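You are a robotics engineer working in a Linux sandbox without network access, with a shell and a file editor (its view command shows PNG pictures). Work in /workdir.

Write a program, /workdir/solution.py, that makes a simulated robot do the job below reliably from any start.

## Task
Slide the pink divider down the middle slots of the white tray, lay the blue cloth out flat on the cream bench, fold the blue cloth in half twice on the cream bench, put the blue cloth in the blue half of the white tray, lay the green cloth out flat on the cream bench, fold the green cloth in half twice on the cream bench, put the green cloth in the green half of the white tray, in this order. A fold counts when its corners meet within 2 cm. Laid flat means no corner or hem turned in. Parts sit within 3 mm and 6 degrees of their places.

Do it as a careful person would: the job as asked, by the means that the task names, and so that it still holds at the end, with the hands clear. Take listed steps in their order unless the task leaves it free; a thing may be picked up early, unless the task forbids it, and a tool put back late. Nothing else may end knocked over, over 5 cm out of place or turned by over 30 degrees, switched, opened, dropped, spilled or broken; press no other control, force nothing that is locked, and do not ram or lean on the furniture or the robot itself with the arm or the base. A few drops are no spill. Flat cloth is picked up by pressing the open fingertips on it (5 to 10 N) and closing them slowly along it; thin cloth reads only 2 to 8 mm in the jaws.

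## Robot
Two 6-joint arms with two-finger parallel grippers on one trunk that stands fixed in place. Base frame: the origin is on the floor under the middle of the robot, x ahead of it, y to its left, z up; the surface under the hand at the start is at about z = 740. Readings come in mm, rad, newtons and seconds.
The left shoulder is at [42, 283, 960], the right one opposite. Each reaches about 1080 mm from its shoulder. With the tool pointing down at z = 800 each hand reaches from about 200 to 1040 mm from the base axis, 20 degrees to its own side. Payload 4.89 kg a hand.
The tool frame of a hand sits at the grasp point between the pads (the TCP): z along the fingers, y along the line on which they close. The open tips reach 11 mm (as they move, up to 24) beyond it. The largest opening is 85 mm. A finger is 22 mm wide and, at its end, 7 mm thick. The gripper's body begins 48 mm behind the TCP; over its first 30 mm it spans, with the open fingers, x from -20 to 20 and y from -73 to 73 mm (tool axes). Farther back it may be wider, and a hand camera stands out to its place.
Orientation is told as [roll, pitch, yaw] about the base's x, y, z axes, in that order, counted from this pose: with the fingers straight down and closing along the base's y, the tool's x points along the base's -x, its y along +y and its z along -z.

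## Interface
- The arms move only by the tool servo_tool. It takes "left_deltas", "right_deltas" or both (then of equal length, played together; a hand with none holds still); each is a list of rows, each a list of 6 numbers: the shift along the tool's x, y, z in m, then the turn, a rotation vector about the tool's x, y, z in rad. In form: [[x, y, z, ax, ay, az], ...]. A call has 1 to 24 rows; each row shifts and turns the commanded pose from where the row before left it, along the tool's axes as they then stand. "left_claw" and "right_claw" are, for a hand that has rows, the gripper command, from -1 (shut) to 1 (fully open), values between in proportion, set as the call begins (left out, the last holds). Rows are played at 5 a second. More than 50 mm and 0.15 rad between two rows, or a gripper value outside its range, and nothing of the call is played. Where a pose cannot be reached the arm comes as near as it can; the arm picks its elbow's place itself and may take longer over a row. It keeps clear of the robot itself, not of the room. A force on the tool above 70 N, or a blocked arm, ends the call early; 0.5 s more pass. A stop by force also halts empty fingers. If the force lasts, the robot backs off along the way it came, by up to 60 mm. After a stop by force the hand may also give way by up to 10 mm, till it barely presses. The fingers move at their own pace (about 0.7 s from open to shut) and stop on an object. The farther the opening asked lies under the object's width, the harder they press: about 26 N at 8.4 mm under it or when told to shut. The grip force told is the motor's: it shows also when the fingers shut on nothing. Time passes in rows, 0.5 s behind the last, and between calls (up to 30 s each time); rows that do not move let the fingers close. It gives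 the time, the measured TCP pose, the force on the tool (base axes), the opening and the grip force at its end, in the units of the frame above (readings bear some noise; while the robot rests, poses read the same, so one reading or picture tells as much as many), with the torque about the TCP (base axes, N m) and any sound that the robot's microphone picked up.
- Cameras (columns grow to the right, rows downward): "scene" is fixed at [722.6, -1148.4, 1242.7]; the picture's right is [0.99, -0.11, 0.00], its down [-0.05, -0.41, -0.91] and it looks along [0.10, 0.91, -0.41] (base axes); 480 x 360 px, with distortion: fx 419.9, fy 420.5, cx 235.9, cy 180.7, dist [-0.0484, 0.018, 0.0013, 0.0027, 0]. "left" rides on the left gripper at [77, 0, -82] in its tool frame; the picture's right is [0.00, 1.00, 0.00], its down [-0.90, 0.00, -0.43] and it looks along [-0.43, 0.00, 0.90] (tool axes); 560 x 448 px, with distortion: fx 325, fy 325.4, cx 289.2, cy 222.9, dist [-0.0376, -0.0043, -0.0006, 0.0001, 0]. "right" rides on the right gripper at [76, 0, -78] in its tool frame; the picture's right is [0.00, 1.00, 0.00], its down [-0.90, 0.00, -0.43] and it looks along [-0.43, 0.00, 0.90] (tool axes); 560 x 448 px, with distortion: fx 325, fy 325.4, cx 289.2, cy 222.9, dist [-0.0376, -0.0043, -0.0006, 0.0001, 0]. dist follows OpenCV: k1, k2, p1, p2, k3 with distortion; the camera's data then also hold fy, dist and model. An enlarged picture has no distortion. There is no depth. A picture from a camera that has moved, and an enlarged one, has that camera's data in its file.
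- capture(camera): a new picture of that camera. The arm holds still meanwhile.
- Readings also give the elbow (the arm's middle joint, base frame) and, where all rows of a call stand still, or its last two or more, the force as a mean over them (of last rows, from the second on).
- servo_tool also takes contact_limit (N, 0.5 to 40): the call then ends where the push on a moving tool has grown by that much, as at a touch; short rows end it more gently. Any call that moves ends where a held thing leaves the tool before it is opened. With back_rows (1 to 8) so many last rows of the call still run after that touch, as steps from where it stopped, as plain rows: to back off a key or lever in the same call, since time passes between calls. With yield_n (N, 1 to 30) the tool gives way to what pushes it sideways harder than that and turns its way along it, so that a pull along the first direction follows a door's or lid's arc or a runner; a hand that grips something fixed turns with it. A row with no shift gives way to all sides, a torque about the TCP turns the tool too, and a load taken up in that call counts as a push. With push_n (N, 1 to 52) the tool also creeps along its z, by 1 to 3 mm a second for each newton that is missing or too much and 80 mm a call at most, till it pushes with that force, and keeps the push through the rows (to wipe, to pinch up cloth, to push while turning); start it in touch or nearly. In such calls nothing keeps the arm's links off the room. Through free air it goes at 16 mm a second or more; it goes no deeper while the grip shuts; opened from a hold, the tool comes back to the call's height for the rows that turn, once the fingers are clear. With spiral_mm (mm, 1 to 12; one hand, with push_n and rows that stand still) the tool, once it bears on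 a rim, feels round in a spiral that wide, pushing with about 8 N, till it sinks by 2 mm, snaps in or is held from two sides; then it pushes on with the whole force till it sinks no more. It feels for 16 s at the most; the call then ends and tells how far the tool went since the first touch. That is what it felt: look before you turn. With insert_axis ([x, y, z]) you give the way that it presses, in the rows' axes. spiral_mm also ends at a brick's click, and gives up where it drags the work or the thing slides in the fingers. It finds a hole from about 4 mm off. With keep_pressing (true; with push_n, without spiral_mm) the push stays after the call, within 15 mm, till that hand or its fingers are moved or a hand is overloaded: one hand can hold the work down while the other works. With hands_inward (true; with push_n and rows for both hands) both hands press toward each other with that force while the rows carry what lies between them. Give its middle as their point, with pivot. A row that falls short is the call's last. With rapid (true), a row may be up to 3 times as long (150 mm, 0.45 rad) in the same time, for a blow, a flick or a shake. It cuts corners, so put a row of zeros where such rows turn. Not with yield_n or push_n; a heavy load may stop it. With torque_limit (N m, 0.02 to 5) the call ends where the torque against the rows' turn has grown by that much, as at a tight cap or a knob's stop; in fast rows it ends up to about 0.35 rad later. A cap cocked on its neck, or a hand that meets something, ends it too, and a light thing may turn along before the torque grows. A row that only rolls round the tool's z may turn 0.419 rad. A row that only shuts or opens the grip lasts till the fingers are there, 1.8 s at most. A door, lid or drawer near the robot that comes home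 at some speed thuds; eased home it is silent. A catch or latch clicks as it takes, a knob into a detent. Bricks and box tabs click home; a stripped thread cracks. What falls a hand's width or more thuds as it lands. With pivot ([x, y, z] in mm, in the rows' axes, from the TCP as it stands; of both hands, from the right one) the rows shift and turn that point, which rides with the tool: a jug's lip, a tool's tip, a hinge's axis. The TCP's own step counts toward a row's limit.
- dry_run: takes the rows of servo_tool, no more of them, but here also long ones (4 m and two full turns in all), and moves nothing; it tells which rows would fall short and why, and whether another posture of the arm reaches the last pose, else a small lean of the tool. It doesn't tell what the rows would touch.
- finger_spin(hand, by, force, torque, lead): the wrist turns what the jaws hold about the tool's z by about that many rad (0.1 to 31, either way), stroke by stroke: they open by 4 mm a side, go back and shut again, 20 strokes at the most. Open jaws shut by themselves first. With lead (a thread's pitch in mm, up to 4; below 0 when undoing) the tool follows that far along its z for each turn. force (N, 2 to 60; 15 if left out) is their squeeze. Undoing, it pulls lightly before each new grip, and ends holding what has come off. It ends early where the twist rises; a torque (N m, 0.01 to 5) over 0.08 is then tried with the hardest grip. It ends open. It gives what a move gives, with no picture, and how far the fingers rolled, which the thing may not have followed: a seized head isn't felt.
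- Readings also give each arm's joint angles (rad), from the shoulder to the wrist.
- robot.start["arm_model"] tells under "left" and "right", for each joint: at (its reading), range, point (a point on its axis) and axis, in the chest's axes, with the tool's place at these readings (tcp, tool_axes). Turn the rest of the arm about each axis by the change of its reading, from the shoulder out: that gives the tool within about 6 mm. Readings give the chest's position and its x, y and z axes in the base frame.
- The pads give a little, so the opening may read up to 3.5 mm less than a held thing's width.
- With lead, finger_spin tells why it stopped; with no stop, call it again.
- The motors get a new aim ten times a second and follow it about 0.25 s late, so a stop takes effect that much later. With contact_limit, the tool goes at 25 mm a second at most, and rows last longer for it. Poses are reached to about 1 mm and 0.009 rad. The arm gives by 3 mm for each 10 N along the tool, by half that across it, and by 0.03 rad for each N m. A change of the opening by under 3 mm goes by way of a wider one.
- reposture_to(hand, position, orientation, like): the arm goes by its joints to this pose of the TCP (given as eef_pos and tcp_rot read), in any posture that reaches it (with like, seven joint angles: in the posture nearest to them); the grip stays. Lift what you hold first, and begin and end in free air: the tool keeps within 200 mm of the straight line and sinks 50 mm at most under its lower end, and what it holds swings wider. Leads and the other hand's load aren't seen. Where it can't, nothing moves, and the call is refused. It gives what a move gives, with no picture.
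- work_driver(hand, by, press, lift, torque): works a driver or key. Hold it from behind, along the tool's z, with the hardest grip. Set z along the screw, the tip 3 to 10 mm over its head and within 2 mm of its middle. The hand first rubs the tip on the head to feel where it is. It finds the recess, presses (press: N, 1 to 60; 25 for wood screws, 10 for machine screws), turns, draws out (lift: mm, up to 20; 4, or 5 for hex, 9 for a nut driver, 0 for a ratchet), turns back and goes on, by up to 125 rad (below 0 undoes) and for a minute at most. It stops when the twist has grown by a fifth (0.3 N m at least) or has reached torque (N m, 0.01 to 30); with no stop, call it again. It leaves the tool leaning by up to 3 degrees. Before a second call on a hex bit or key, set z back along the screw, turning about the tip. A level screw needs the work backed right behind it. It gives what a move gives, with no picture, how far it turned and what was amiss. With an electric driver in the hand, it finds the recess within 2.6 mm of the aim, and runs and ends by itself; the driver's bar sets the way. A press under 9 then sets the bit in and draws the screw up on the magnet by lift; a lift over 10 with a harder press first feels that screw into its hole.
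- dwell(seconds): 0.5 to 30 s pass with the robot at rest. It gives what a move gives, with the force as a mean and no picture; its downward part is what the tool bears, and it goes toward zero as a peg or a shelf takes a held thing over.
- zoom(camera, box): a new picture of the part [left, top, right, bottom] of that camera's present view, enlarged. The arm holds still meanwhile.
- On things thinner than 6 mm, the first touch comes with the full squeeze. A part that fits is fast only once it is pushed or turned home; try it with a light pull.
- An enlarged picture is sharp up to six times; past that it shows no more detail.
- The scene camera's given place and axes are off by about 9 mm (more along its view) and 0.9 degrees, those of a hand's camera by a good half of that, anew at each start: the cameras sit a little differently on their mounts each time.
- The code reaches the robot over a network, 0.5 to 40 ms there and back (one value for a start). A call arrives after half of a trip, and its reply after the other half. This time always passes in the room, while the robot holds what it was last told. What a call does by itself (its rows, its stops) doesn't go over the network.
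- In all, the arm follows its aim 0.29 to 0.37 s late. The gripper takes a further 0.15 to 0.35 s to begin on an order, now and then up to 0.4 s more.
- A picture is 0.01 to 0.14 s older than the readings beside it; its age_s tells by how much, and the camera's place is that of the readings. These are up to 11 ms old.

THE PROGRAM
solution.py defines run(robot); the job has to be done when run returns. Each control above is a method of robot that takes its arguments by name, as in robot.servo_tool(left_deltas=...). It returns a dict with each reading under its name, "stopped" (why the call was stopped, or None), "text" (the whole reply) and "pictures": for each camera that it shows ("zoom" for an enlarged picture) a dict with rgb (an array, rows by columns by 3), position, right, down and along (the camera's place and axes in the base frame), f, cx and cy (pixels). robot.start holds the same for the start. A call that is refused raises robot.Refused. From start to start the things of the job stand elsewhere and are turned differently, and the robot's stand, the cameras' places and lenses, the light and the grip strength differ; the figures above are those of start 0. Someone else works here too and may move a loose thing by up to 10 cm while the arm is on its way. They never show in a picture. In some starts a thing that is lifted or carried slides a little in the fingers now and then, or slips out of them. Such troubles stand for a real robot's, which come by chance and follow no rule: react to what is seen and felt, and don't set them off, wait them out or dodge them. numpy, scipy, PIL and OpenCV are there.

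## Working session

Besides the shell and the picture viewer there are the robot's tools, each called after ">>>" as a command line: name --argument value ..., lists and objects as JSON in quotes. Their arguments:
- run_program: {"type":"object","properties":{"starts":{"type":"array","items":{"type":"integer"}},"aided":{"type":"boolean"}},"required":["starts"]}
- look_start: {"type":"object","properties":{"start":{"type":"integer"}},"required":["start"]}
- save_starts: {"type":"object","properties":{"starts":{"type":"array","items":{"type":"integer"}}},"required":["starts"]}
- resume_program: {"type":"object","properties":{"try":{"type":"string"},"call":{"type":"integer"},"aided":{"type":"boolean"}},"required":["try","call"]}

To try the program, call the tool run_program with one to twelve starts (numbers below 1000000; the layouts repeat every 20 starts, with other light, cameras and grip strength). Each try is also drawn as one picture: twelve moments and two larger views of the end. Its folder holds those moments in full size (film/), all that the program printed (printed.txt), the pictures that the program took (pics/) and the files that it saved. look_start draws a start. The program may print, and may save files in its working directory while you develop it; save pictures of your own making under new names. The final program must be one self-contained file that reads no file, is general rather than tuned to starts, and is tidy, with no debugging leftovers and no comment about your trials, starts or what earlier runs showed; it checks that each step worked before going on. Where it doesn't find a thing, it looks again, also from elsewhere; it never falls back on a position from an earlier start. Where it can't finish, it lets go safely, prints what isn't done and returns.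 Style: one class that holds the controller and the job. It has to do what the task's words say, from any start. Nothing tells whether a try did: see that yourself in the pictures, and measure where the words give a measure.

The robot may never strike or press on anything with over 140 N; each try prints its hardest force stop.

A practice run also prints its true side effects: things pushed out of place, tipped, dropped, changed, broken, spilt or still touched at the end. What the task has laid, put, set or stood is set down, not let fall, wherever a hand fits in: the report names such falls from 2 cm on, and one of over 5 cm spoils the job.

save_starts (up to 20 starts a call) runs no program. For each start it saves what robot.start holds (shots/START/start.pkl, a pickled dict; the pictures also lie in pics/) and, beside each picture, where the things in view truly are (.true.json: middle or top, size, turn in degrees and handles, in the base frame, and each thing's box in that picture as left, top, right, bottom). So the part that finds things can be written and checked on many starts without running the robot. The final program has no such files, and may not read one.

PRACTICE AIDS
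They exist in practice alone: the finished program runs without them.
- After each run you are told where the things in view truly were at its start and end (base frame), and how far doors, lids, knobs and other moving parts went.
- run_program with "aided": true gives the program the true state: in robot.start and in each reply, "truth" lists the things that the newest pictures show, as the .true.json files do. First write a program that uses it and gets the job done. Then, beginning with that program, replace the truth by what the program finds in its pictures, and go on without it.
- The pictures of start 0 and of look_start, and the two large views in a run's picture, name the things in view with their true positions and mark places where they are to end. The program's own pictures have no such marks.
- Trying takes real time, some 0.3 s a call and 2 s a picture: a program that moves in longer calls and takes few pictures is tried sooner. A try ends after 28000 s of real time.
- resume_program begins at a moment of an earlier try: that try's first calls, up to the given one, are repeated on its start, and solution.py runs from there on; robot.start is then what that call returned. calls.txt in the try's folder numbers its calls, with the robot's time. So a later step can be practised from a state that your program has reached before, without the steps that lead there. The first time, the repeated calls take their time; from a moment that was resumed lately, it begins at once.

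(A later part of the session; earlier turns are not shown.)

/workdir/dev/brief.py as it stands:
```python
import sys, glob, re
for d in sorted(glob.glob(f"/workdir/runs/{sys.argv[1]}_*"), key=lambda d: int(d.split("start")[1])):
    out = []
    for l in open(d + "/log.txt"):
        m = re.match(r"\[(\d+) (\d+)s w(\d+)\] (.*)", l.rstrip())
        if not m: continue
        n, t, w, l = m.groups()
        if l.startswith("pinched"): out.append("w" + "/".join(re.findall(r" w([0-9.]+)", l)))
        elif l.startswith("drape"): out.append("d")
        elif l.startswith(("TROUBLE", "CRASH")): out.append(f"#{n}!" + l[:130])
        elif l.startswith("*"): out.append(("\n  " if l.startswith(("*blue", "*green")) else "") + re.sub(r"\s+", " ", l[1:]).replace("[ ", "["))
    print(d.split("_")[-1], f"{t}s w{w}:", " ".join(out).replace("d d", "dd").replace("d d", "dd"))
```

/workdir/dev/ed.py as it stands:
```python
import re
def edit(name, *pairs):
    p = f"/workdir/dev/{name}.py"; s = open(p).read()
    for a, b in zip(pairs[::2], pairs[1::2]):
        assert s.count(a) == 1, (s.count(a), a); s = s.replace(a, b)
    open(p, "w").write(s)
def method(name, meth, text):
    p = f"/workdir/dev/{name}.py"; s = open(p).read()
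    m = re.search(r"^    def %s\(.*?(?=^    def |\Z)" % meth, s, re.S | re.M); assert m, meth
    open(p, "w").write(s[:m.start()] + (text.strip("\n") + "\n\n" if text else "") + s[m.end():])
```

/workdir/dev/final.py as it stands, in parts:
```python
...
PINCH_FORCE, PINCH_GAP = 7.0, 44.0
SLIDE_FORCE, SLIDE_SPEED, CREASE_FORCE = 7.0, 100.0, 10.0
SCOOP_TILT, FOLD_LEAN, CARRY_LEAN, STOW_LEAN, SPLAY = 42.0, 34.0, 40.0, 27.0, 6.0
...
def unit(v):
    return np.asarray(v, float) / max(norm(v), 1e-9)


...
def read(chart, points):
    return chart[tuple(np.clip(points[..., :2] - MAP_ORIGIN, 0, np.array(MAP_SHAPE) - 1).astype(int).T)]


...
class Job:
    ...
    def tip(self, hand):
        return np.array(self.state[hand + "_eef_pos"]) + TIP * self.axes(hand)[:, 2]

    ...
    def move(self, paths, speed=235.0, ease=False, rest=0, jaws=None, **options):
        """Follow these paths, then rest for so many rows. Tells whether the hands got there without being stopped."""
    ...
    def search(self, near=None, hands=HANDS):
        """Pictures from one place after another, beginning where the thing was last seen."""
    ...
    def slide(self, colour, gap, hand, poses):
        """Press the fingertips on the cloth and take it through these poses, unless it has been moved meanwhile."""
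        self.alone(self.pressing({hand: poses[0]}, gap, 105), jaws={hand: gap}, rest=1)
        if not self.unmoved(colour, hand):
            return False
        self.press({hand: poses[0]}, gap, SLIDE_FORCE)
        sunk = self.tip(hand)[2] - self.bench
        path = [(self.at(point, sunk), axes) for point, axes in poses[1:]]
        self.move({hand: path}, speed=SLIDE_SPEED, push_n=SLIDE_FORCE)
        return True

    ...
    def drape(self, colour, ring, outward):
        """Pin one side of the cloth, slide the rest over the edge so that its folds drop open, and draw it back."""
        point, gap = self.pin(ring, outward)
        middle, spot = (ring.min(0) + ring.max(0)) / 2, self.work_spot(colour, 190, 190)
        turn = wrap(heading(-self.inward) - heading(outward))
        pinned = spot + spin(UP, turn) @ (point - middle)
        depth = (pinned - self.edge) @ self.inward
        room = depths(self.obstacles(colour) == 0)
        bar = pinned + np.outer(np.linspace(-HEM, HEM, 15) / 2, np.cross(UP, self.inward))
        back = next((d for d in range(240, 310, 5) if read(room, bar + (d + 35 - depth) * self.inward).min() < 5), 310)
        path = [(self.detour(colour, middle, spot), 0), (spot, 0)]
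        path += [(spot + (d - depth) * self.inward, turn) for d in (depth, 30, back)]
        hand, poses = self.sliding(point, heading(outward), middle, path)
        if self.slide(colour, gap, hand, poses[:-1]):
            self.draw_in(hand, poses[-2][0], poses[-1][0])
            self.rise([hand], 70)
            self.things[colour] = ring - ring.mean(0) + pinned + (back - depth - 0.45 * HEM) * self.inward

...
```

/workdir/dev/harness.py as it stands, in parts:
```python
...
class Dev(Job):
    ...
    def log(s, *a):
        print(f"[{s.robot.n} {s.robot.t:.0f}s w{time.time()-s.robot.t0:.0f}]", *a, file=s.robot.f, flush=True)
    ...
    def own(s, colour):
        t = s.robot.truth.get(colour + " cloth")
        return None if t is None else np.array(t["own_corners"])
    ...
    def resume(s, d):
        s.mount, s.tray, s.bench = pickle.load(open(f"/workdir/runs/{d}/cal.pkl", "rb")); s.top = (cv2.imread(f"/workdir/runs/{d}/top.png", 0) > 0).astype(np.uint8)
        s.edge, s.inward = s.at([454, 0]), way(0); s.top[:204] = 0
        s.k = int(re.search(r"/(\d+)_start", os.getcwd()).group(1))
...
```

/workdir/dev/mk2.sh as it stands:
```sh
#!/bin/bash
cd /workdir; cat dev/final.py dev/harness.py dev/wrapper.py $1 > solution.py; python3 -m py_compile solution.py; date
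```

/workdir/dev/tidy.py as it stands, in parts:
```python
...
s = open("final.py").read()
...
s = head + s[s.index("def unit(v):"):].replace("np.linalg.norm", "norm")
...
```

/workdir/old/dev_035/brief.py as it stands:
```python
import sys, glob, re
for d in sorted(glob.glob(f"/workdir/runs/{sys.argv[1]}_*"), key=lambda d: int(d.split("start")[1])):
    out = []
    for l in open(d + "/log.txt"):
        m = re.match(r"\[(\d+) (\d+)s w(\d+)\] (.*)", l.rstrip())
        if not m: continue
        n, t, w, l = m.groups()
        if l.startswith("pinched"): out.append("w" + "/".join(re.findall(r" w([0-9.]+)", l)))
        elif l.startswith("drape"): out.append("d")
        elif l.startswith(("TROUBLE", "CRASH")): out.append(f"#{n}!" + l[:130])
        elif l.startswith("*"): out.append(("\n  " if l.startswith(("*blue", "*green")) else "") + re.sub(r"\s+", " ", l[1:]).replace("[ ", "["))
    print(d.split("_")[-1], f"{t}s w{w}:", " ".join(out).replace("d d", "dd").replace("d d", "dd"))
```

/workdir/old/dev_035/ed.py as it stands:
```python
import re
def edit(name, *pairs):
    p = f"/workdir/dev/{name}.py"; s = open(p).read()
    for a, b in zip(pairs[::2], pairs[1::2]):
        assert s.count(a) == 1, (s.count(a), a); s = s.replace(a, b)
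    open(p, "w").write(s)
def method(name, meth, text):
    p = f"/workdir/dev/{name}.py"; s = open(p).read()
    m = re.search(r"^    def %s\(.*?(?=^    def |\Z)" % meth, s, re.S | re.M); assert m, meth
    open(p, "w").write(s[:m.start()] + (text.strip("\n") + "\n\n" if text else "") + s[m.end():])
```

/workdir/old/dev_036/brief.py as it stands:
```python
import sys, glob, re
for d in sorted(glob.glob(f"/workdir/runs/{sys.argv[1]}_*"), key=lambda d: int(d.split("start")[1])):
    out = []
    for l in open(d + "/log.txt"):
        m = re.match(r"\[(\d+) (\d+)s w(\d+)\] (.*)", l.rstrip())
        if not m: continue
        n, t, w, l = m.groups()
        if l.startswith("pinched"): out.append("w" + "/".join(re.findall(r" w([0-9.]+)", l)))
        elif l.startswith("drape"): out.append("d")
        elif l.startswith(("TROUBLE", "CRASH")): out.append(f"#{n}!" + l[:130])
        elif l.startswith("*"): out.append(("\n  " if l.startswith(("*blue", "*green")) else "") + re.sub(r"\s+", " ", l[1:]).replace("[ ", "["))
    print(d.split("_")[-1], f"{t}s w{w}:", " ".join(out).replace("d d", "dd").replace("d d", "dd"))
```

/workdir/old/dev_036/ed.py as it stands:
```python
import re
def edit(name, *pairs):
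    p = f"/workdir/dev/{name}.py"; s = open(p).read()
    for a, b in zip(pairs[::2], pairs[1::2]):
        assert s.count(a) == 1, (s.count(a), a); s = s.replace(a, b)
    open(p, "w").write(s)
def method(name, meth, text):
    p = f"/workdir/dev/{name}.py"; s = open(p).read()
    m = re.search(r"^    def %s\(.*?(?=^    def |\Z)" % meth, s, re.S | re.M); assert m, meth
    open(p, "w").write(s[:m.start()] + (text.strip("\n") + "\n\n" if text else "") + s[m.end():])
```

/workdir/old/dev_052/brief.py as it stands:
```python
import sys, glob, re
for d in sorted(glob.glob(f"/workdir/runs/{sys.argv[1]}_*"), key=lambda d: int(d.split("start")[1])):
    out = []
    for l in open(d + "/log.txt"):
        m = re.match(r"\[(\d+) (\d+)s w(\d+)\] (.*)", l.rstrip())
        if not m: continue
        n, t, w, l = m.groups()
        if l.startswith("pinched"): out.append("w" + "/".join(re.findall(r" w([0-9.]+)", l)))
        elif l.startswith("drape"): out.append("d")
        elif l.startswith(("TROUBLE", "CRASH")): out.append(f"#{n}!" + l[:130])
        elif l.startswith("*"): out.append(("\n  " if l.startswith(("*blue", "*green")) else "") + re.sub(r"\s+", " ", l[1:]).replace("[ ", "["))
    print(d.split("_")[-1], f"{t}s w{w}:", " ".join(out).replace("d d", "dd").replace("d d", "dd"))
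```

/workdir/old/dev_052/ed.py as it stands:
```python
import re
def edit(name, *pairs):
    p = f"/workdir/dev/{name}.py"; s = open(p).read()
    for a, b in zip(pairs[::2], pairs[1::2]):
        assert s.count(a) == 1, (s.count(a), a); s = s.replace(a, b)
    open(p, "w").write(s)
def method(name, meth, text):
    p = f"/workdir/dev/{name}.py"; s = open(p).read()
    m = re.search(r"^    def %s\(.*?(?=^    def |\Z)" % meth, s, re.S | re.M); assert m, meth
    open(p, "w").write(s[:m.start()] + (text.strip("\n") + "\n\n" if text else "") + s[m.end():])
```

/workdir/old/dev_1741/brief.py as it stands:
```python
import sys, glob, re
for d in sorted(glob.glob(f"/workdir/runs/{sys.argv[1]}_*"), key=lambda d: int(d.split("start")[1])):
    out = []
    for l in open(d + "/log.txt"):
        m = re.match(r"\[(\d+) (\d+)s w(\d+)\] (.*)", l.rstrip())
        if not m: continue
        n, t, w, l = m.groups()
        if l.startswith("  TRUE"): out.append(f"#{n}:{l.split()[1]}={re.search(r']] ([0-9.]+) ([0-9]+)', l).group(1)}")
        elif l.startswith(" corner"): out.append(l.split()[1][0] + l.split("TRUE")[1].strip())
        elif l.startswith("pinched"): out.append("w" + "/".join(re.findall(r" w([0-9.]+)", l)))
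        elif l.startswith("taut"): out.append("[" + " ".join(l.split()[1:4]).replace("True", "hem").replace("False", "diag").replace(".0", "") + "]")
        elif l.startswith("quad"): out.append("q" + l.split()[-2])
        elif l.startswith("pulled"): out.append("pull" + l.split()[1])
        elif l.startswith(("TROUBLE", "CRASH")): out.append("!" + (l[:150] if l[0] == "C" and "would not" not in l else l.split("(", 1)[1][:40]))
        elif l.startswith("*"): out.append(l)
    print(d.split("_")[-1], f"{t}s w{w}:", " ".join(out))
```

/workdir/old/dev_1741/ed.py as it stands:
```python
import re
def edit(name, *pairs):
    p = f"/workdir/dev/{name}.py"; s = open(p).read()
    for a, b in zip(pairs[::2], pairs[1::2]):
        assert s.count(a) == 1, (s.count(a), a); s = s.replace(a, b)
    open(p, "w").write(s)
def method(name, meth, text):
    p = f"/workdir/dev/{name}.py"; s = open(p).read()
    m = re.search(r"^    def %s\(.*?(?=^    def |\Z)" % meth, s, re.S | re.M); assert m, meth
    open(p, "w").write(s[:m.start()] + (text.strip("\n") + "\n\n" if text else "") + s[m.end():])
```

```bash
cd /workdir/dev; cp final.py ../old/final_066.py; grep -m1 quad ../runs/066_start251/log.txt ../runs/066_start259/log.txt ../runs/066_start258/log.txt | cut -c1-60; grep -A2 -m1 "\*green" ../runs/066_start252/log.txt | cut -c1-40;  cat > g5.py <<'E'
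def boot(s, d):
    s.resume(d)
    m = re.search(r"edge \[(.*?)\] \[(.*?)\]", open(f"/workdir/runs/{d}/log.txt").read()); s.edge = np.array(m.group(1).split(), float); s.inward = unit(s.edge * [1, 1, 0])
def main(s):
    boot(s, f"066_start{s.no}"); h = "right"; t = s.tip(h); e = s.edge[0]; v = (s.k - 67) % 3
    def go(*ps, **k):
        s.move({h: [(np.array([x, y, t[2]]), None) for x, y in ps]}, speed=SLIDE_SPEED, push_n=SLIDE_FORCE, **k); s.log(s.tip(h), s.own("blue").astype(int).tolist())
    go((e + 17, t[1]), rest=4)
    if v == 1: go((e + 17, t[1] + 50)); go((e + 17, t[1]))
    if v == 2: go((e + 17, t[1] - 50)); go((e + 17, t[1]))
    go((e + 17, t[1]), rest=4)
E
./mk2.sh dev/g5.py
```

```text
../runs/066_start251/log.txt:[58 95s w134] quad [215.7 155.8
../runs/066_start259/log.txt:[58 94s w123] quad [216.6 155.2
../runs/066_start258/log.txt:[58 96s w129] quad [218.8 160.2
[219 350s w745] *green
[223 355s w752]   TRUE look [[793, 214, 
[223 355s w752] quad [184.2 141.1 186.6 
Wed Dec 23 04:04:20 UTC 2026
```

>>> resume_program --try "066_start251" --call 64 --aided true

```text
start 251: the program ran to its end; ended at 113 s after 2 calls; force stops 0; side effects: blue wiper is still touched; picture: runs/067_start251/film.png
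truly, at the start (base frame, mm): pink divider middle [896.0, -152.0, 769.0], turned -107.0 degrees; blue cloth middle [591.0, 192.0, 758.0], its own corners [[541.0, 290.0, 742.0], [538.0, 196.0, 741.0], [584.0, 94.0, 741.0], [669.0, 233.0, 742.0]], 31% lying open; cream bench top [768.0, -76.0, 740.0], turned -90.0 degrees; blue half of the white tray top [582.0, -386.0, 743.0], turned -90.0 degrees; green cloth middle [808.0, 245.0, 755.0], its own corners [[793.0, 214.0, 745.0], [809.0, 119.0, 741.0], [855.0, 172.0, 741.0], [855.0, 357.0, 741.0]], 37% lying open; green half of the white tray top [774.0, -386.0, 743.0], turned -90.0 degrees; white cloth tray middle [678.0, -386.0, 758.0], turned -90.0 degrees; wooden stand middle [896.0, -152.0, 749.0], turned -107.0 degrees
truly, at the end (base frame, mm): pink divider middle [679.0, -385.0, 769.0], turned -90.0 degrees; blue cloth middle [441.0, -101.0, 625.0], its own corners [[389.0, -34.0, 525.0], [460.0, -112.0, 460.0], [485.0, -199.0, 616.0], [492.0, -40.0, 741.0]], 18% lying open; cream bench top [768.0, -76.0, 740.0], turned -90.0 degrees; blue half of the white tray top [582.0, -385.0, 743.0], turned -90.0 degrees; green cloth middle [808.0, 245.0, 755.0], its own corners [[793.0, 214.0, 745.0], [809.0, 119.0, 741.0], [855.0, 172.0, 741.0], [855.0, 357.0, 741.0]], 37% lying open; green half of the white tray top [774.0, -385.0, 743.0], turned -90.0 degrees; white cloth tray middle [678.0, -385.0, 758.0], turned -90.0 degrees; orange club t-shirt middle [671.0, 648.0, 785.0], its own corners (two of the hem, then the upper outer ends) [[630.0, 577.0, 742.0], [656.0, 616.0, 741.0], [789.0, 590.0, 745.0], [702.0, 583.0, 744.0]], the middle of its top edge [697.0, 646.0, 841.0], 14% lying open; wooden stand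 middle [896.0, -152.0, 749.0], turned -107.0 degrees
```

```bash
cd /workdir; cat runs/067_*/log.txt; grep edge runs/066_start25[019]/log.txt
```

```text
[1 111s w7] [472.6 -87.3 735.8] [[427, -3, 528], [488, -218, 489], [452, -263, 659], [492, -40, 741]]
[2 113s w10] [472.7 -87.2 735.9] [[389, -34, 525], [459, -111, 460], [485, -199, 616], [492, -40, 741]]
runs/066_start250/log.txt:[22 36s w57] edge [454.    0.  740.3] [1. 0. 0.]
runs/066_start251/log.txt:[22 36s w58] edge [456.    0.  740.4] [1. 0. 0.]
runs/066_start259/log.txt:[22 36s w52] edge [454.    0.  740.4] [1. 0. 0.]
```

```bash
cd /workdir/dev; python3 - <<'E'
from ed import *
edit("final","for d in (depth, 30, back)]","for d in (depth, DRAPE_MARGIN, back)]",
"self.move({hand: path}, speed=SLIDE_SPEED, push_n=SLIDE_FORCE)","self.move({hand: path}, speed=SLIDE_SPEED, rest=5, push_n=SLIDE_FORCE)",
"SLIDE_FORCE, SLIDE_SPEED, CREASE_FORCE = 7.0, 100.0, 10.0","SLIDE_FORCE, SLIDE_SPEED, DRAPE_MARGIN, CREASE_FORCE = 7.0, 100.0, 16.0, 10.0")
E
./mk2.sh
```

```text
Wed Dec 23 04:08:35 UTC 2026
```

>>> run_program --starts '[260,261,262,263,264,265,266,267,268,269,270,271]' --aided true

```text
start 260: the program ran to its end; ended at 632 s after 393 calls; force stops 0; side effects: none; picture: runs/068_start260/film.png
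truly, at the start (base frame, mm): pink divider middle [882.0, -98.0, 769.0], turned -117.0 degrees; blue cloth middle [591.0, 192.0, 758.0], its own corners [[541.0, 289.0, 742.0], [538.0, 195.0, 741.0], [585.0, 93.0, 741.0], [669.0, 233.0, 742.0]], 31% lying open; cream bench top [768.0, -76.0, 740.0], turned -90.0 degrees; blue half of the white tray top [582.0, -386.0, 743.0], turned -90.0 degrees; green cloth middle [808.0, 244.0, 755.0], its own corners [[793.0, 214.0, 745.0], [809.0, 119.0, 741.0], [855.0, 172.0, 741.0], [855.0, 356.0, 741.0]], 37% lying open; green half of the white tray top [774.0, -386.0, 743.0], turned -90.0 degrees; white cloth tray middle [678.0, -386.0, 758.0], turned -90.0 degrees; wooden stand middle [882.0, -98.0, 749.0], turned -117.0 degrees
truly, at the end (base frame, mm): pink divider middle [679.0, -387.0, 769.0], turned -90.0 degrees; blue cloth middle [578.0, -388.0, 747.0], its own corners [[513.0, -325.0, 747.0], [521.0, -318.0, 746.0], [516.0, -319.0, 746.0], [519.0, -322.0, 745.0]], 26% lying open; cream bench top [768.0, -76.0, 740.0], turned -90.0 degrees; blue half of the white tray top [583.0, -386.0, 743.0], turned -90.0 degrees; green cloth middle [772.0, -383.0, 747.0], its own corners [[711.0, -315.0, 745.0], [710.0, -317.0, 745.0], [708.0, -319.0, 750.0], [713.0, -316.0, 746.0]], 27% lying open; green half of the white tray top [775.0, -386.0, 743.0], turned -90.0 degrees; white cloth tray middle [679.0, -386.0, 758.0], turned -90.0 degrees; orange club t-shirt middle [671.0, 648.0, 785.0], its own corners (two of the hem, then the upper outer ends) [[630.0, 577.0, 742.0], [657.0, 615.0, 741.0], [790.0, 589.0, 745.0], [702.0, 582.0, 744.0]], the middle of its top edge [697.0, 645.0, 841.0], 14% lying open

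start 261: the program ran to its end; ended at 610 s after 385 calls; force stops 0; side effects: none; picture: runs/068_start261/film.png
truly, at the start (base frame, mm): pink divider middle [885.0, -176.0, 769.0], turned -54.0 degrees; blue cloth middle [591.0, 192.0, 758.0], its own corners [[541.0, 289.0, 742.0], [538.0, 195.0, 741.0], [585.0, 93.0, 741.0], [669.0, 233.0, 742.0]], 31% lying open; cream bench top [768.0, -76.0, 740.0], turned -90.0 degrees; blue half of the white tray top [582.0, -386.0, 743.0], turned -90.0 degrees; green cloth middle [808.0, 244.0, 755.0], its own corners [[793.0, 214.0, 745.0], [809.0, 119.0, 741.0], [855.0, 172.0, 741.0], [855.0, 356.0, 741.0]], 37% lying open; green half of the white tray top [774.0, -386.0, 743.0], turned -90.0 degrees; white cloth tray middle [678.0, -386.0, 758.0], turned -90.0 degrees; orange club t-shirt middle [671.0, 648.0, 785.0], its own corners (two of the hem, then the upper outer ends) [[630.0, 577.0, 742.0], [657.0, 615.0, 741.0], [790.0, 589.0, 745.0], [702.0, 582.0, 744.0]], the middle of its top edge [697.0, 645.0, 841.0], 14% lying open
truly, at the end (base frame, mm): pink divider middle [678.0, -387.0, 769.0], turned -90.0 degrees; blue cloth middle [576.0, -383.0, 746.0], its own corners [[509.0, -323.0, 748.0], [516.0, -313.0, 746.0], [510.0, -316.0, 746.0], [512.0, -322.0, 745.0]], 26% lying open; cream bench top [768.0, -76.0, 740.0], turned -90.0 degrees; blue half of the white tray top [582.0, -387.0, 743.0], turned -90.0 degrees; green cloth middle [772.0, -384.0, 747.0], its own corners [[711.0, -316.0, 745.0], [712.0, -319.0, 745.0], [707.0, -323.0, 750.0], [714.0, -317.0, 747.0]], 27% lying open; green half of the white tray top [774.0, -386.0, 743.0], turned -90.0 degrees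; white cloth tray middle [678.0, -386.0, 758.0], turned -90.0 degrees; orange club t-shirt middle [671.0, 648.0, 785.0], its own corners (two of the hem, then the upper outer ends) [[630.0, 577.0, 742.0], [657.0, 615.0, 741.0], [790.0, 589.0, 745.0], [702.0, 582.0, 744.0]], the middle of its top edge [697.0, 645.0, 841.0], 14% lying open

start 262: the program ran to its end; ended at 1052 s after 657 calls; force stops 0; side effects: none; picture: runs/068_start262/film.png
truly, at the start (base frame, mm): pink divider middle [886.0, -69.0, 769.0], turned -53.0 degrees; blue cloth middle [591.0, 192.0, 758.0], its own corners [[541.0, 289.0, 742.0], [538.0, 195.0, 741.0], [585.0, 93.0, 741.0], [669.0, 233.0, 742.0]], 31% lying open; cream bench top [768.0, -76.0, 740.0], turned -90.0 degrees; blue half of the white tray top [582.0, -386.0, 743.0], turned -90.0 degrees; green cloth middle [808.0, 244.0, 755.0], its own corners [[793.0, 214.0, 745.0], [809.0, 119.0, 741.0], [855.0, 172.0, 741.0], [855.0, 356.0, 741.0]], 37% lying open; green half of the white tray top [774.0, -386.0, 743.0], turned -90.0 degrees; white cloth tray middle [678.0, -386.0, 758.0], turned -90.0 degrees; wooden stand middle [886.0, -69.0, 749.0], turned -53.0 degrees
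truly, at the end (base frame, mm):

start 263: the program ran to its end; ended at 906 s after 566 calls; force stops 0; side effects: none; picture: runs/068_start263/film.png
truly, at the start (base frame, mm): pink divider middle [910.0, -87.0, 769.0], turned -82.0 degrees; blue cloth middle [591.0, 192.0, 758.0], its own corners [[541.0, 289.0, 742.0], [538.0, 195.0, 741.0], [585.0, 93.0, 741.0], [669.0, 233.0, 742.0]], 31% lying open; cream bench top [768.0, -76.0, 740.0], turned -90.0 degrees; blue half of the white tray top [582.0, -386.0, 743.0], turned -90.0 degrees; green cloth middle [808.0, 244.0, 755.0], its own corners [[793.0, 214.0, 745.0], [809.0, 119.0, 741.0], [855.0, 172.0, 741.0], [855.0, 356.0, 741.0]], 37% lying open; green half of the white tray top [774.0, -386.0, 743.0], turned -90.0 degrees; white cloth tray middle [678.0, -386.0, 758.0], turned -90.0 degrees
truly, at the end (base frame, mm): pink divider middle [678.0, -385.0, 769.0], turned -90.0 degrees; blue cloth middle [577.0, -385.0, 747.0], its own corners [[512.0, -315.0, 748.0], [516.0, -324.0, 746.0], [516.0, -319.0, 745.0], [514.0, -324.0, 748.0]], 27% lying open; cream bench top [768.0, -76.0, 740.0], turned -90.0 degrees; blue half of the white tray top [582.0, -385.0, 743.0], turned -90.0 degrees; green cloth middle [770.0, -383.0, 747.0], its own corners [[710.0, -319.0, 747.0], [715.0, -317.0, 747.0], [709.0, -314.0, 746.0], [711.0, -315.0, 745.0]], 27% lying open; green half of the white tray top [774.0, -385.0, 743.0], turned -90.0 degrees; white cloth tray middle [678.0, -385.0, 758.0], turned -90.0 degrees; orange club t-shirt middle [671.0, 648.0, 785.0], its own corners (two of the hem, then the upper outer ends) [[630.0, 577.0, 742.0], [657.0, 615.0, 741.0], [790.0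, 589.0, 745.0], [702.0, 582.0, 744.0]], the middle of its top edge [697.0, 645.0, 841.0], 14% lying open

start 264: the program ran to its end; ended at 714 s after 463 calls; force stops 0; side effects: none; picture: runs/068_start264/film.png
truly, at the start (base frame, mm): pink divider middle [907.0, -119.0, 769.0], turned -115.0 degrees; blue cloth middle [591.0, 192.0, 758.0], its own corners [[541.0, 289.0, 742.0], [538.0, 195.0, 741.0], [585.0, 93.0, 741.0], [669.0, 233.0, 742.0]], 31% lying open; cream bench top [768.0, -76.0, 740.0], turned -90.0 degrees; blue half of the white tray top [582.0, -386.0, 743.0], turned -90.0 degrees; green cloth middle [808.0, 244.0, 755.0], its own corners [[793.0, 214.0, 745.0], [809.0, 119.0, 741.0], [855.0, 172.0, 741.0], [855.0, 356.0, 741.0]], 37% lying open; green half of the white tray top [774.0, -386.0, 743.0], turned -90.0 degrees; white cloth tray middle [678.0, -386.0, 758.0], turned -90.0 degrees
truly, at the end (base frame, mm): pink divider middle [678.0, -386.0, 769.0], turned -90.0 degrees; blue cloth middle [576.0, -384.0, 746.0], its own corners [[512.0, -315.0, 746.0], [513.0, -320.0, 745.0], [511.0, -322.0, 747.0], [515.0, -317.0, 747.0]], 28% lying open; cream bench top [768.0, -76.0, 740.0], turned -90.0 degrees; blue half of the white tray top [582.0, -386.0, 743.0], turned -90.0 degrees; green cloth middle [770.0, -381.0, 746.0], its own corners [[706.0, -315.0, 745.0], [708.0, -319.0, 745.0], [705.0, -317.0, 751.0], [709.0, -317.0, 747.0]], 27% lying open; green half of the white tray top [774.0, -386.0, 743.0], turned -90.0 degrees; white cloth tray middle [678.0, -386.0, 758.0], turned -90.0 degrees; orange club t-shirt middle [671.0, 648.0, 785.0], its own corners (two of the hem, then the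 upper outer ends) [[630.0, 577.0, 742.0], [657.0, 615.0, 741.0], [790.0, 589.0, 745.0], [702.0, 582.0, 744.0]], the middle of its top edge [697.0, 645.0, 841.0], 14% lying open
Starting over: the green cloth does not lie neatly.

start 265: the program ran to its end; ended at 801 s after 500 calls; force stops 0; side effects: none; picture: runs/068_start265/film.png
truly, at the start (base frame, mm): pink divider middle [869.0, -150.0, 769.0], turned -118.0 degrees; blue cloth middle [591.0, 192.0, 758.0], its own corners [[541.0, 289.0, 742.0], [538.0, 195.0, 741.0], [585.0, 93.0, 741.0], [669.0, 233.0, 742.0]], 31% lying open; cream bench top [768.0, -76.0, 740.0], turned -90.0 degrees; blue half of the white tray top [582.0, -386.0, 743.0], turned -90.0 degrees; green cloth middle [808.0, 244.0, 755.0], its own corners [[793.0, 214.0, 745.0], [809.0, 119.0, 741.0], [855.0, 172.0, 741.0], [855.0, 356.0, 741.0]], 37% lying open; green half of the white tray top [774.0, -386.0, 743.0], turned -90.0 degrees; white cloth tray middle [678.0, -386.0, 758.0], turned -90.0 degrees
truly, at the end (base frame, mm): pink divider middle [678.0, -385.0, 769.0], turned -90.0 degrees; blue cloth middle [577.0, -382.0, 747.0], its own corners [[512.0, -314.0, 748.0], [514.0, -316.0, 747.0], [515.0, -318.0, 745.0], [514.0, -321.0, 749.0]], 26% lying open; cream bench top [768.0, -76.0, 740.0], turned -90.0 degrees; blue half of the white tray top [582.0, -386.0, 743.0], turned -90.0 degrees; green cloth middle [771.0, -384.0, 747.0], its own corners [[709.0, -318.0, 745.0], [709.0, -319.0, 746.0], [705.0, -316.0, 747.0], [707.0, -329.0, 748.0]], 27% lying open; green half of the white tray top [774.0, -386.0, 743.0], turned -90.0 degrees; white cloth tray middle [678.0, -386.0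, 758.0], turned -90.0 degrees; orange club t-shirt middle [671.0, 648.0, 785.0], its own corners (two of the hem, then the upper outer ends) [[630.0, 577.0, 742.0], [657.0, 615.0, 741.0], [790.0, 589.0, 745.0], [702.0, 582.0, 744.0]], the middle of its top edge [697.0, 645.0, 841.0], 14% lying open

start 266: the program ran to its end; ended at 650 s after 395 calls; force stops 0; side effects: none; picture: runs/068_start266/film.png
truly, at the start (base frame, mm): pink divider middle [834.0, 20.0, 769.0], turned -71.0 degrees; blue cloth middle [591.0, 192.0, 758.0], its own corners [[541.0, 289.0, 742.0], [538.0, 195.0, 741.0], [585.0, 93.0, 741.0], [669.0, 233.0, 742.0]], 31% lying open; cream bench top [768.0, -76.0, 740.0], turned -90.0 degrees; blue half of the white tray top [582.0, -386.0, 743.0], turned -90.0 degrees; green cloth middle [808.0, 244.0, 755.0], its own corners [[793.0, 214.0, 745.0], [809.0, 119.0, 741.0], [855.0, 172.0, 741.0], [855.0, 356.0, 741.0]], 37% lying open; green half of the white tray top [774.0, -386.0, 743.0], turned -90.0 degrees; white cloth tray middle [678.0, -386.0, 758.0], turned -90.0 degrees; wooden stand middle [834.0, 20.0, 749.0], turned -71.0 degrees
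truly, at the end (base frame, mm): pink divider middle [678.0, -385.0, 769.0], turned -90.0 degrees; blue cloth middle [576.0, -384.0, 747.0], its own corners [[510.0, -322.0, 747.0], [513.0, -313.0, 746.0], [516.0, -318.0, 745.0], [521.0, -320.0, 744.0]], 28% lying open; cream bench top [768.0, -76.0, 740.0], turned -90.0 degrees; blue half of the white tray top [582.0, -385.0, 743.0], turned -90.0 degrees; green cloth middle [767.0, -383.0, 746.0], its own corners [[705.0, -315.0, 745.0], [708.0, -319.0, 745.0], [702.0, -320.0, 750.0], [706.0, -315.0, 746.0]], 27% lying open; green half of the white tray top [774.0, -384.0, 743.0], turned -90.0 degrees; white cloth tray middle [678.0, -384.0, 758.0], turned -90.0 degrees; orange club t-shirt middle [671.0, 648.0, 785.0], its own corners (two of the hem, then the upper outer ends) [[630.0, 577.0, 742.0], [657.0, 615.0, 741.0], [790.0, 589.0, 745.0], [702.0, 582.0, 744.0]], the middle of its top edge [697.0, 645.0, 841.0], 14% lying open

start 267: the program ran to its end; ended at 613 s after 384 calls; force stops 0; side effects: none; picture: runs/068_start267/film.png
truly, at the start (base frame, mm): pink divider middle [902.0, -150.0, 769.0], turned -94.0 degrees; blue cloth middle [591.0, 192.0, 758.0], its own corners [[541.0, 289.0, 742.0], [538.0, 195.0, 741.0], [585.0, 93.0, 741.0], [669.0, 233.0, 742.0]], 31% lying open; cream bench top [768.0, -76.0, 740.0], turned -90.0 degrees; blue half of the white tray top [582.0, -386.0, 743.0], turned -90.0 degrees; green cloth middle [808.0, 244.0, 755.0], its own corners [[793.0, 214.0, 745.0], [809.0, 119.0, 741.0], [855.0, 172.0, 741.0], [855.0, 356.0, 741.0]], 37% lying open; green half of the white tray top [774.0, -386.0, 743.0], turned -90.0 degrees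; white cloth tray middle [678.0, -386.0, 758.0], turned -90.0 degrees
truly, at the end (base frame, mm): pink divider middle [678.0, -384.0, 769.0], turned -90.0 degrees; blue cloth middle [578.0, -381.0, 746.0], its own corners [[513.0, -313.0, 745.0], [515.0, -319.0, 745.0], [516.0, -316.0, 748.0], [514.0, -314.0, 747.0]], 27% lying open; cream bench top [768.0, -76.0, 740.0], turned -90.0 degrees; blue half of the white tray top [582.0, -385.0, 743.0], turned -90.0 degrees; green cloth middle [769.0, -373.0, 751.0], its own corners [[708.0, -316.0, 745.0], [710.0, -323.0, 745.0], [708.0, -314.0, 750.0], [710.0, -312.0, 746.0]], 24% lying open; green half of the white tray top [774.0, -385.0, 743.0], turned -90.0 degrees; white cloth tray middle [678.0, -385.0, 758.0], turned -90.0 degrees; orange club t-shirt middle [671.0, 648.0, 785.0], its own corners (two of the hem, then the upper outer ends) [[630.0, 577.0, 742.0], [657.0, 615.0, 741.0], [790.0, 589.0, 745.0], [702.0, 582.0, 744.0]], the middle of its top edge [697.0, 645.0, 841.0], 14% lying open

start 268: the program ran to its end; ended at 668 s after 416 calls; force stops 0; side effects: none; picture: runs/068_start268/film.png
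truly, at the start (base frame, mm): pink divider middle [887.0, -18.0, 769.0], turned -70.0 degrees; blue cloth middle [591.0, 192.0, 758.0], its own corners [[541.0, 289.0, 742.0], [538.0, 195.0, 741.0], [585.0, 93.0, 741.0], [669.0, 233.0, 742.0]], 31% lying open; cream bench top [768.0, -76.0, 740.0], turned -90.0 degrees; blue half of the white tray top [582.0, -386.0, 743.0], turned -90.0 degrees; green cloth middle [808.0, 244.0, 755.0], its own corners [[793.0, 214.0, 745.0], [809.0, 119.0, 741.0], [855.0, 172.0, 741.0], [855.0, 356.0, 741.0]], 37% lying open; green half of the white tray top [774.0, -386.0, 743.0], turned -90.0 degrees; white cloth tray middle [678.0, -386.0, 758.0], turned -90.0 degrees; wooden stand middle [887.0, -18.0, 749.0], turned -70.0 degrees
truly, at the end (base frame, mm): pink divider middle [677.0, -385.0, 769.0], turned -90.0 degrees; blue cloth middle [580.0, -381.0, 747.0], its own corners [[515.0, -318.0, 745.0], [514.0, -320.0, 754.0], [513.0, -315.0, 746.0], [517.0, -318.0, 746.0]], 27% lying open; cream bench top [768.0, -76.0, 740.0], turned -90.0 degrees; blue half of the white tray top [581.0, -385.0, 743.0], turned -90.0 degrees; green cloth middle [770.0, -377.0, 747.0], its own corners [[709.0, -309.0, 745.0], [708.0, -315.0, 745.0], [705.0, -313.0, 750.0], [710.0, -311.0, 746.0]], 26% lying open; green half of the white tray top [773.0, -385.0, 743.0], turned -90.0 degrees; white cloth tray middle [677.0, -385.0, 758.0], turned -90.0 degrees; orange club t-shirt middle [671.0, 648.0, 785.0], its own corners (two of the hem, then the upper outer ends) [[630.0, 577.0, 742.0], [657.0, 615.0, 741.0], [790.0, 589.0, 745.0], [702.0, 582.0, 744.0]], the middle of its top edge [697.0, 645.0, 841.0], 14% lying open

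start 269: the program ran to its end; ended at 622 s after 389 calls; force stops 0; side effects: none; picture: runs/068_start269/film.png
truly, at the start (base frame, mm): pink divider middle [888.0, -93.0, 769.0], turned -53.0 degrees; blue cloth middle [591.0, 192.0, 758.0], its own corners [[541.0, 289.0, 742.0], [538.0, 195.0, 741.0], [585.0, 93.0, 741.0], [669.0, 233.0, 742.0]], 31% lying open; cream bench top [768.0, -76.0, 740.0], turned -90.0 degrees; blue half of the white tray top [582.0, -386.0, 743.0], turned -90.0 degrees; green cloth middle [808.0, 244.0, 755.0], its own corners [[793.0, 214.0, 745.0], [809.0, 119.0, 741.0], [855.0, 172.0, 741.0], [855.0, 356.0, 741.0]], 37% lying open; green half of the white tray top [774.0, -386.0, 743.0], turned -90.0 degrees; white cloth tray middle [678.0, -386.0, 758.0], turned -90.0 degrees
truly, at the end (base frame, mm): pink divider middle [677.0, -386.0, 769.0], turned -90.0 degrees; blue cloth middle [576.0, -380.0, 747.0], its own corners [[512.0, -314.0, 745.0], [511.0, -317.0, 745.0], [509.0, -318.0, 747.0], [516.0, -317.0, 746.0]], 26% lying open; cream bench top [768.0, -76.0, 740.0], turned -90.0 degrees; blue half of the white tray top [582.0, -385.0, 743.0], turned -90.0 degrees; green cloth middle [771.0, -382.0, 747.0], its own corners [[710.0, -315.0, 746.0], [710.0, -318.0, 745.0], [704.0, -321.0, 749.0], [708.0, -319.0, 746.0]], 27% lying open; green half of the white tray top [774.0, -385.0, 743.0], turned -90.0 degrees; white cloth tray middle [678.0, -385.0, 758.0], turned -90.0 degrees; orange club t-shirt middle [671.0, 648.0, 785.0], its own corners (two of the hem, then the upper outer ends) [[630.0, 577.0, 742.0], [657.0, 615.0, 741.0], [790.0, 589.0, 745.0], [702.0, 582.0, 744.0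]], the middle of its top edge [697.0, 645.0, 841.0], 14% lying open

start 270: the program ran to its end; ended at 780 s after 486 calls; force stops 0; side effects: none; picture: runs/068_start270/film.png
truly, at the start (base frame, mm): pink divider middle [883.0, 18.0, 769.0], turned -77.0 degrees; blue cloth middle [591.0, 192.0, 758.0], its own corners [[541.0, 289.0, 742.0], [538.0, 195.0, 741.0], [585.0, 93.0, 741.0], [669.0, 233.0, 742.0]], 31% lying open; cream bench top [768.0, -76.0, 740.0], turned -90.0 degrees; blue half of the white tray top [582.0, -386.0, 743.0], turned -90.0 degrees; green cloth middle [808.0, 244.0, 755.0], its own corners [[793.0, 214.0, 745.0], [809.0, 119.0, 741.0], [855.0, 172.0, 741.0], [855.0, 356.0, 741.0]], 37% lying open; green half of the white tray top [774.0, -386.0, 743.0], turned -90.0 degrees; white cloth tray middle [678.0, -386.0, 758.0], turned -90.0 degrees
truly, at the end (base frame, mm): pink divider middle [678.0, -384.0, 769.0], turned -90.0 degrees; blue cloth middle [575.0, -382.0, 746.0], its own corners [[510.0, -318.0, 747.0], [518.0, -311.0, 746.0], [515.0, -312.0, 746.0], [518.0, -318.0, 745.0]], 27% lying open; cream bench top [768.0, -76.0, 740.0], turned -90.0 degrees; blue half of the white tray top [583.0, -384.0, 743.0], turned -90.0 degrees; green cloth middle [772.0, -384.0, 746.0], its own corners [[710.0, -320.0, 745.0], [712.0, -319.0, 746.0], [706.0, -317.0, 747.0], [707.0, -327.0, 748.0]], 28% lying open; green half of the white tray top [775.0, -384.0, 743.0], turned -90.0 degrees; white cloth tray middle [679.0, -384.0, 758.0], turned -90.0 degrees; orange club t-shirt middle [671.0, 648.0, 785.0], its own corners (two of the hem, then the upper outer ends) [[630.0, 577.0, 742.0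], [657.0, 615.0, 741.0], [790.0, 589.0, 745.0], [702.0, 582.0, 744.0]], the middle of its top edge [697.0, 645.0, 841.0], 14% lying open

start 271: the program ran to its end; ended at 980 s after 621 calls; force stops 0; side effects: none; picture: runs/068_start271/film.png
truly, at the start (base frame, mm): pink divider middle [896.0, -152.0, 769.0], turned -107.0 degrees; blue cloth middle [591.0, 192.0, 758.0], its own corners [[541.0, 290.0, 742.0], [538.0, 196.0, 741.0], [584.0, 94.0, 741.0], [669.0, 233.0, 742.0]], 31% lying open; cream bench top [768.0, -76.0, 740.0], turned -90.0 degrees; blue half of the white tray top [582.0, -386.0, 743.0], turned -90.0 degrees; green cloth middle [808.0, 245.0, 755.0], its own corners [[793.0, 214.0, 745.0], [809.0, 119.0, 741.0], [855.0, 172.0, 741.0], [855.0, 357.0, 741.0]], 37% lying open; green half of the white tray top [774.0, -386.0, 743.0], turned -90.0 degrees; white cloth tray middle [678.0, -386.0, 758.0], turned -90.0 degrees; wooden stand middle [896.0, -152.0, 749.0], turned -107.0 degrees
truly, at the end (base frame, mm): pink divider middle [677.0, -386.0, 769.0], turned -90.0 degrees; blue cloth middle [575.0, -383.0, 748.0], its own corners [[509.0, -317.0, 745.0], [509.0, -320.0, 745.0], [509.0, -323.0, 747.0], [515.0, -320.0, 747.0]], 27% lying open; cream bench top [768.0, -76.0, 740.0], turned -90.0 degrees; blue half of the white tray top [581.0, -386.0, 743.0], turned -90.0 degrees; green cloth middle [770.0, -380.0, 747.0], its own corners [[707.0, -315.0, 751.0], [710.0, -316.0, 745.0], [707.0, -312.0, 745.0], [709.0, -313.0, 747.0]], 27% lying open; green half of the white tray top [773.0, -385.0, 743.0], turned -90.0 degrees; white cloth tray middle [677.0, -386.0, 758.0], turned -90.0 degrees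; orange club t-shirt middle [671.0, 648.0, 785.0], its own corners (two of the hem, then the upper outer ends) [[630.0, 577.0, 742.0], [656.0, 616.0, 741.0], [789.0, 590.0, 745.0], [702.0, 583.0, 744.0]], the middle of its top edge [697.0, 646.0, 841.0], 14% lying open
```

```bash
cd /workdir/dev; python3 brief.py 068; for d in ../runs/068_*; do echo ${d: -3} $(grep -E "quad|\*green" $d/log.txt | awk '$NF!="0"{print $NF}'); done
```

```text
start260 629s w1362: take 
  blue dd open 0.98 w1.7/1.4 m1 [3 4] w1.9/2.1 m2 6 m2 6 w2.9 m2 11 seen 1.0 0 True 
  green dd open 1.0 w1.6/1.6 m1 [4 6] w2.0/2.0 m2 6 m2 7 w3.2 m2 7 seen 1.0 0 True
start261 607s w1289: take 
  blue dd open 0.98 w1.6/1.7 m1 [4 2] w1.8/2.3 m2 12 m2 12 w2.8 m2 12 seen 1.0 0 True 
  green dd open 1.0 w1.7/1.5 m1 [3 5] w1.8/2.4 m2 9 m2 9 w3.2 m2 10 seen 1.0 0 True
start262 1049s w2118: take take 
  blue ddd open 1.0 w1.5/1.6 m1 [6 5] w1.8/1.7 m2 11 m2 11 w3.4 m2 6 seen 1.0 0 True 
  green dddddd shake shake dd open 1.0 w1.7/1.5 m1 [11 6] w1.9/1.9 m2 10 m2 9 w3.4 m2 14 seen 1.0 0 True
start263 903s w1997: take 
  blue ddd open 1.0 w1.6/1.6 m1 [7 4] w2.0/1.9 m2 16 m2 16 w3.4 m2 10 seen 1.0 0 True 
  green dddddddd open 1.0 w1.8/1.5 m1 [5 5] w2.1/2.0 m2 9 m2 9 w3.4 m2 7 seen 1.0 0 True
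start264 711s w1528: take take 
  blue dd open 0.97 w1.6/1.8 m1 [4 4] w1.9/1.9 m2 7 m2 6 w3.1 m2 7 seen 1.0 0 True 
  green ddd open 0.99 #319!TROUBLE the green cloth does not lie neatly sides:1094 < sides:1379 < overhang:1118 < fold:1152 < put_away:1248 m2 375 seen 0.0 0 False 
  green d open 0.98 w1.7/1.7 m1 [5 8] w1.9/2.0 m2 9 m2 10 w3.2 m2 7 seen 1.0 0 True
start265 798s w1878: take 
  blue ddd open 1.0 w1.6/1.4 m1 [7 13] w1.9/2.0 m2 9 m2 9 w3.4 m2 7 seen 1.0 0 True 
  green dddddd open 0.99 w1.7/1.5 m1 [4 6] w2.0/2.0 m2 10 m2 10 w3.0 m2 13 seen 1.0 0 True
start266 647s w1392: take 
  blue dd open 1.0 w1.4/1.6 m1 [2 4] w2.1/2.0 m2 10 m2 10 w3.0 m2 12 seen 1.0 0 True 
  green dd open 1.0 w1.6/1.5 m1 [5 3] w2.1/1.9 m2 7 m2 8 w3.2 m2 8 seen 1.0 0 True
start267 610s w1291: take 
  blue dd open 1.0 w1.7/1.3 m1 [7 7] w1.9/1.7 m2 9 m2 9 w3.1 m2 6 seen 1.0 0 True 
  green dd open 0.97 w1.5/1.6 m1 [6 3] w2.0/1.9 m2 14 m2 14 w3.1 m2 11 seen 1.0 0 True
start268 665s w1457: take 
  blue ddd open 0.99 w1.8/1.9 m1 [6 3] w1.9/1.9 m2 6 m2 8 w3.3 m2 9 seen 1.0 0 True 
  green dd open 0.98 w1.6/1.9 m1 [5 7] w2.4/2.0 m2 9 m2 9 w3.2 m2 8 seen 1.0 0 True
start269 619s w1349: take 
  blue dd open 1.0 w1.5/1.5 m1 [3 8] w1.9/1.8 m2 7 m2 7 w3.0 m2 7 seen 1.0 0 True 
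  green dd open 1.0 w1.4/1.9 m1 [4 7] w1.9/1.9 m2 6 m2 6 w2.9 m2 9 seen 1.0 0 True
start270 777s w1812: take 
  blue dd open 0.99 w1.8/1.7 m1 [5 5] w2.1/2.1 m2 10 m2 10 w3.1 m2 11 seen 1.0 0 True 
  green dddddd open 1.0 w1.5/1.5 m1 [5 6] w2.0/1.6 m2 9 m2 9 w3.4 m2 10 seen 1.0 0 True
start271 976s w2086: take 
  blue dd open 0.98 w1.7/1.6 m1 [6 6] w2.1/2.2 m2 9 m2 9 w3.2 m2 7 seen 1.0 0 True 
  green dddddd shake shake dddd open 1.0 w1.6/1.7 m1 [10 4] w2.1/2.2 m2 8 m2 7 w3.4 m2 7 seen 1.0 0 True
260 145 249 269 *green 161 260 269
261 145 250 269 *green 163 178 267
262 147 249 268 270 *green 163 183 182 201 201 198 191 212 220 270
263 148 250 269 271 *green 165 194 195 224 228 239 259 270 271
264 146 249 268 *green 163 174 257 268 *green 256 269
265 147 226 263 269 *green 163 183 167 225 208 262 272
266 147 243 270 *green 163 261 271
267 147 250 270 *green 164 166 268
268 146 246 267 268 *green 163 257 269
269 146 246 270 *green 162 256 269
270 148 262 269 *green 164 183 187 205 208 214 271
271 146 248 268 *green 162 182 181 199 202 200 195 151 154 254 267 269
```

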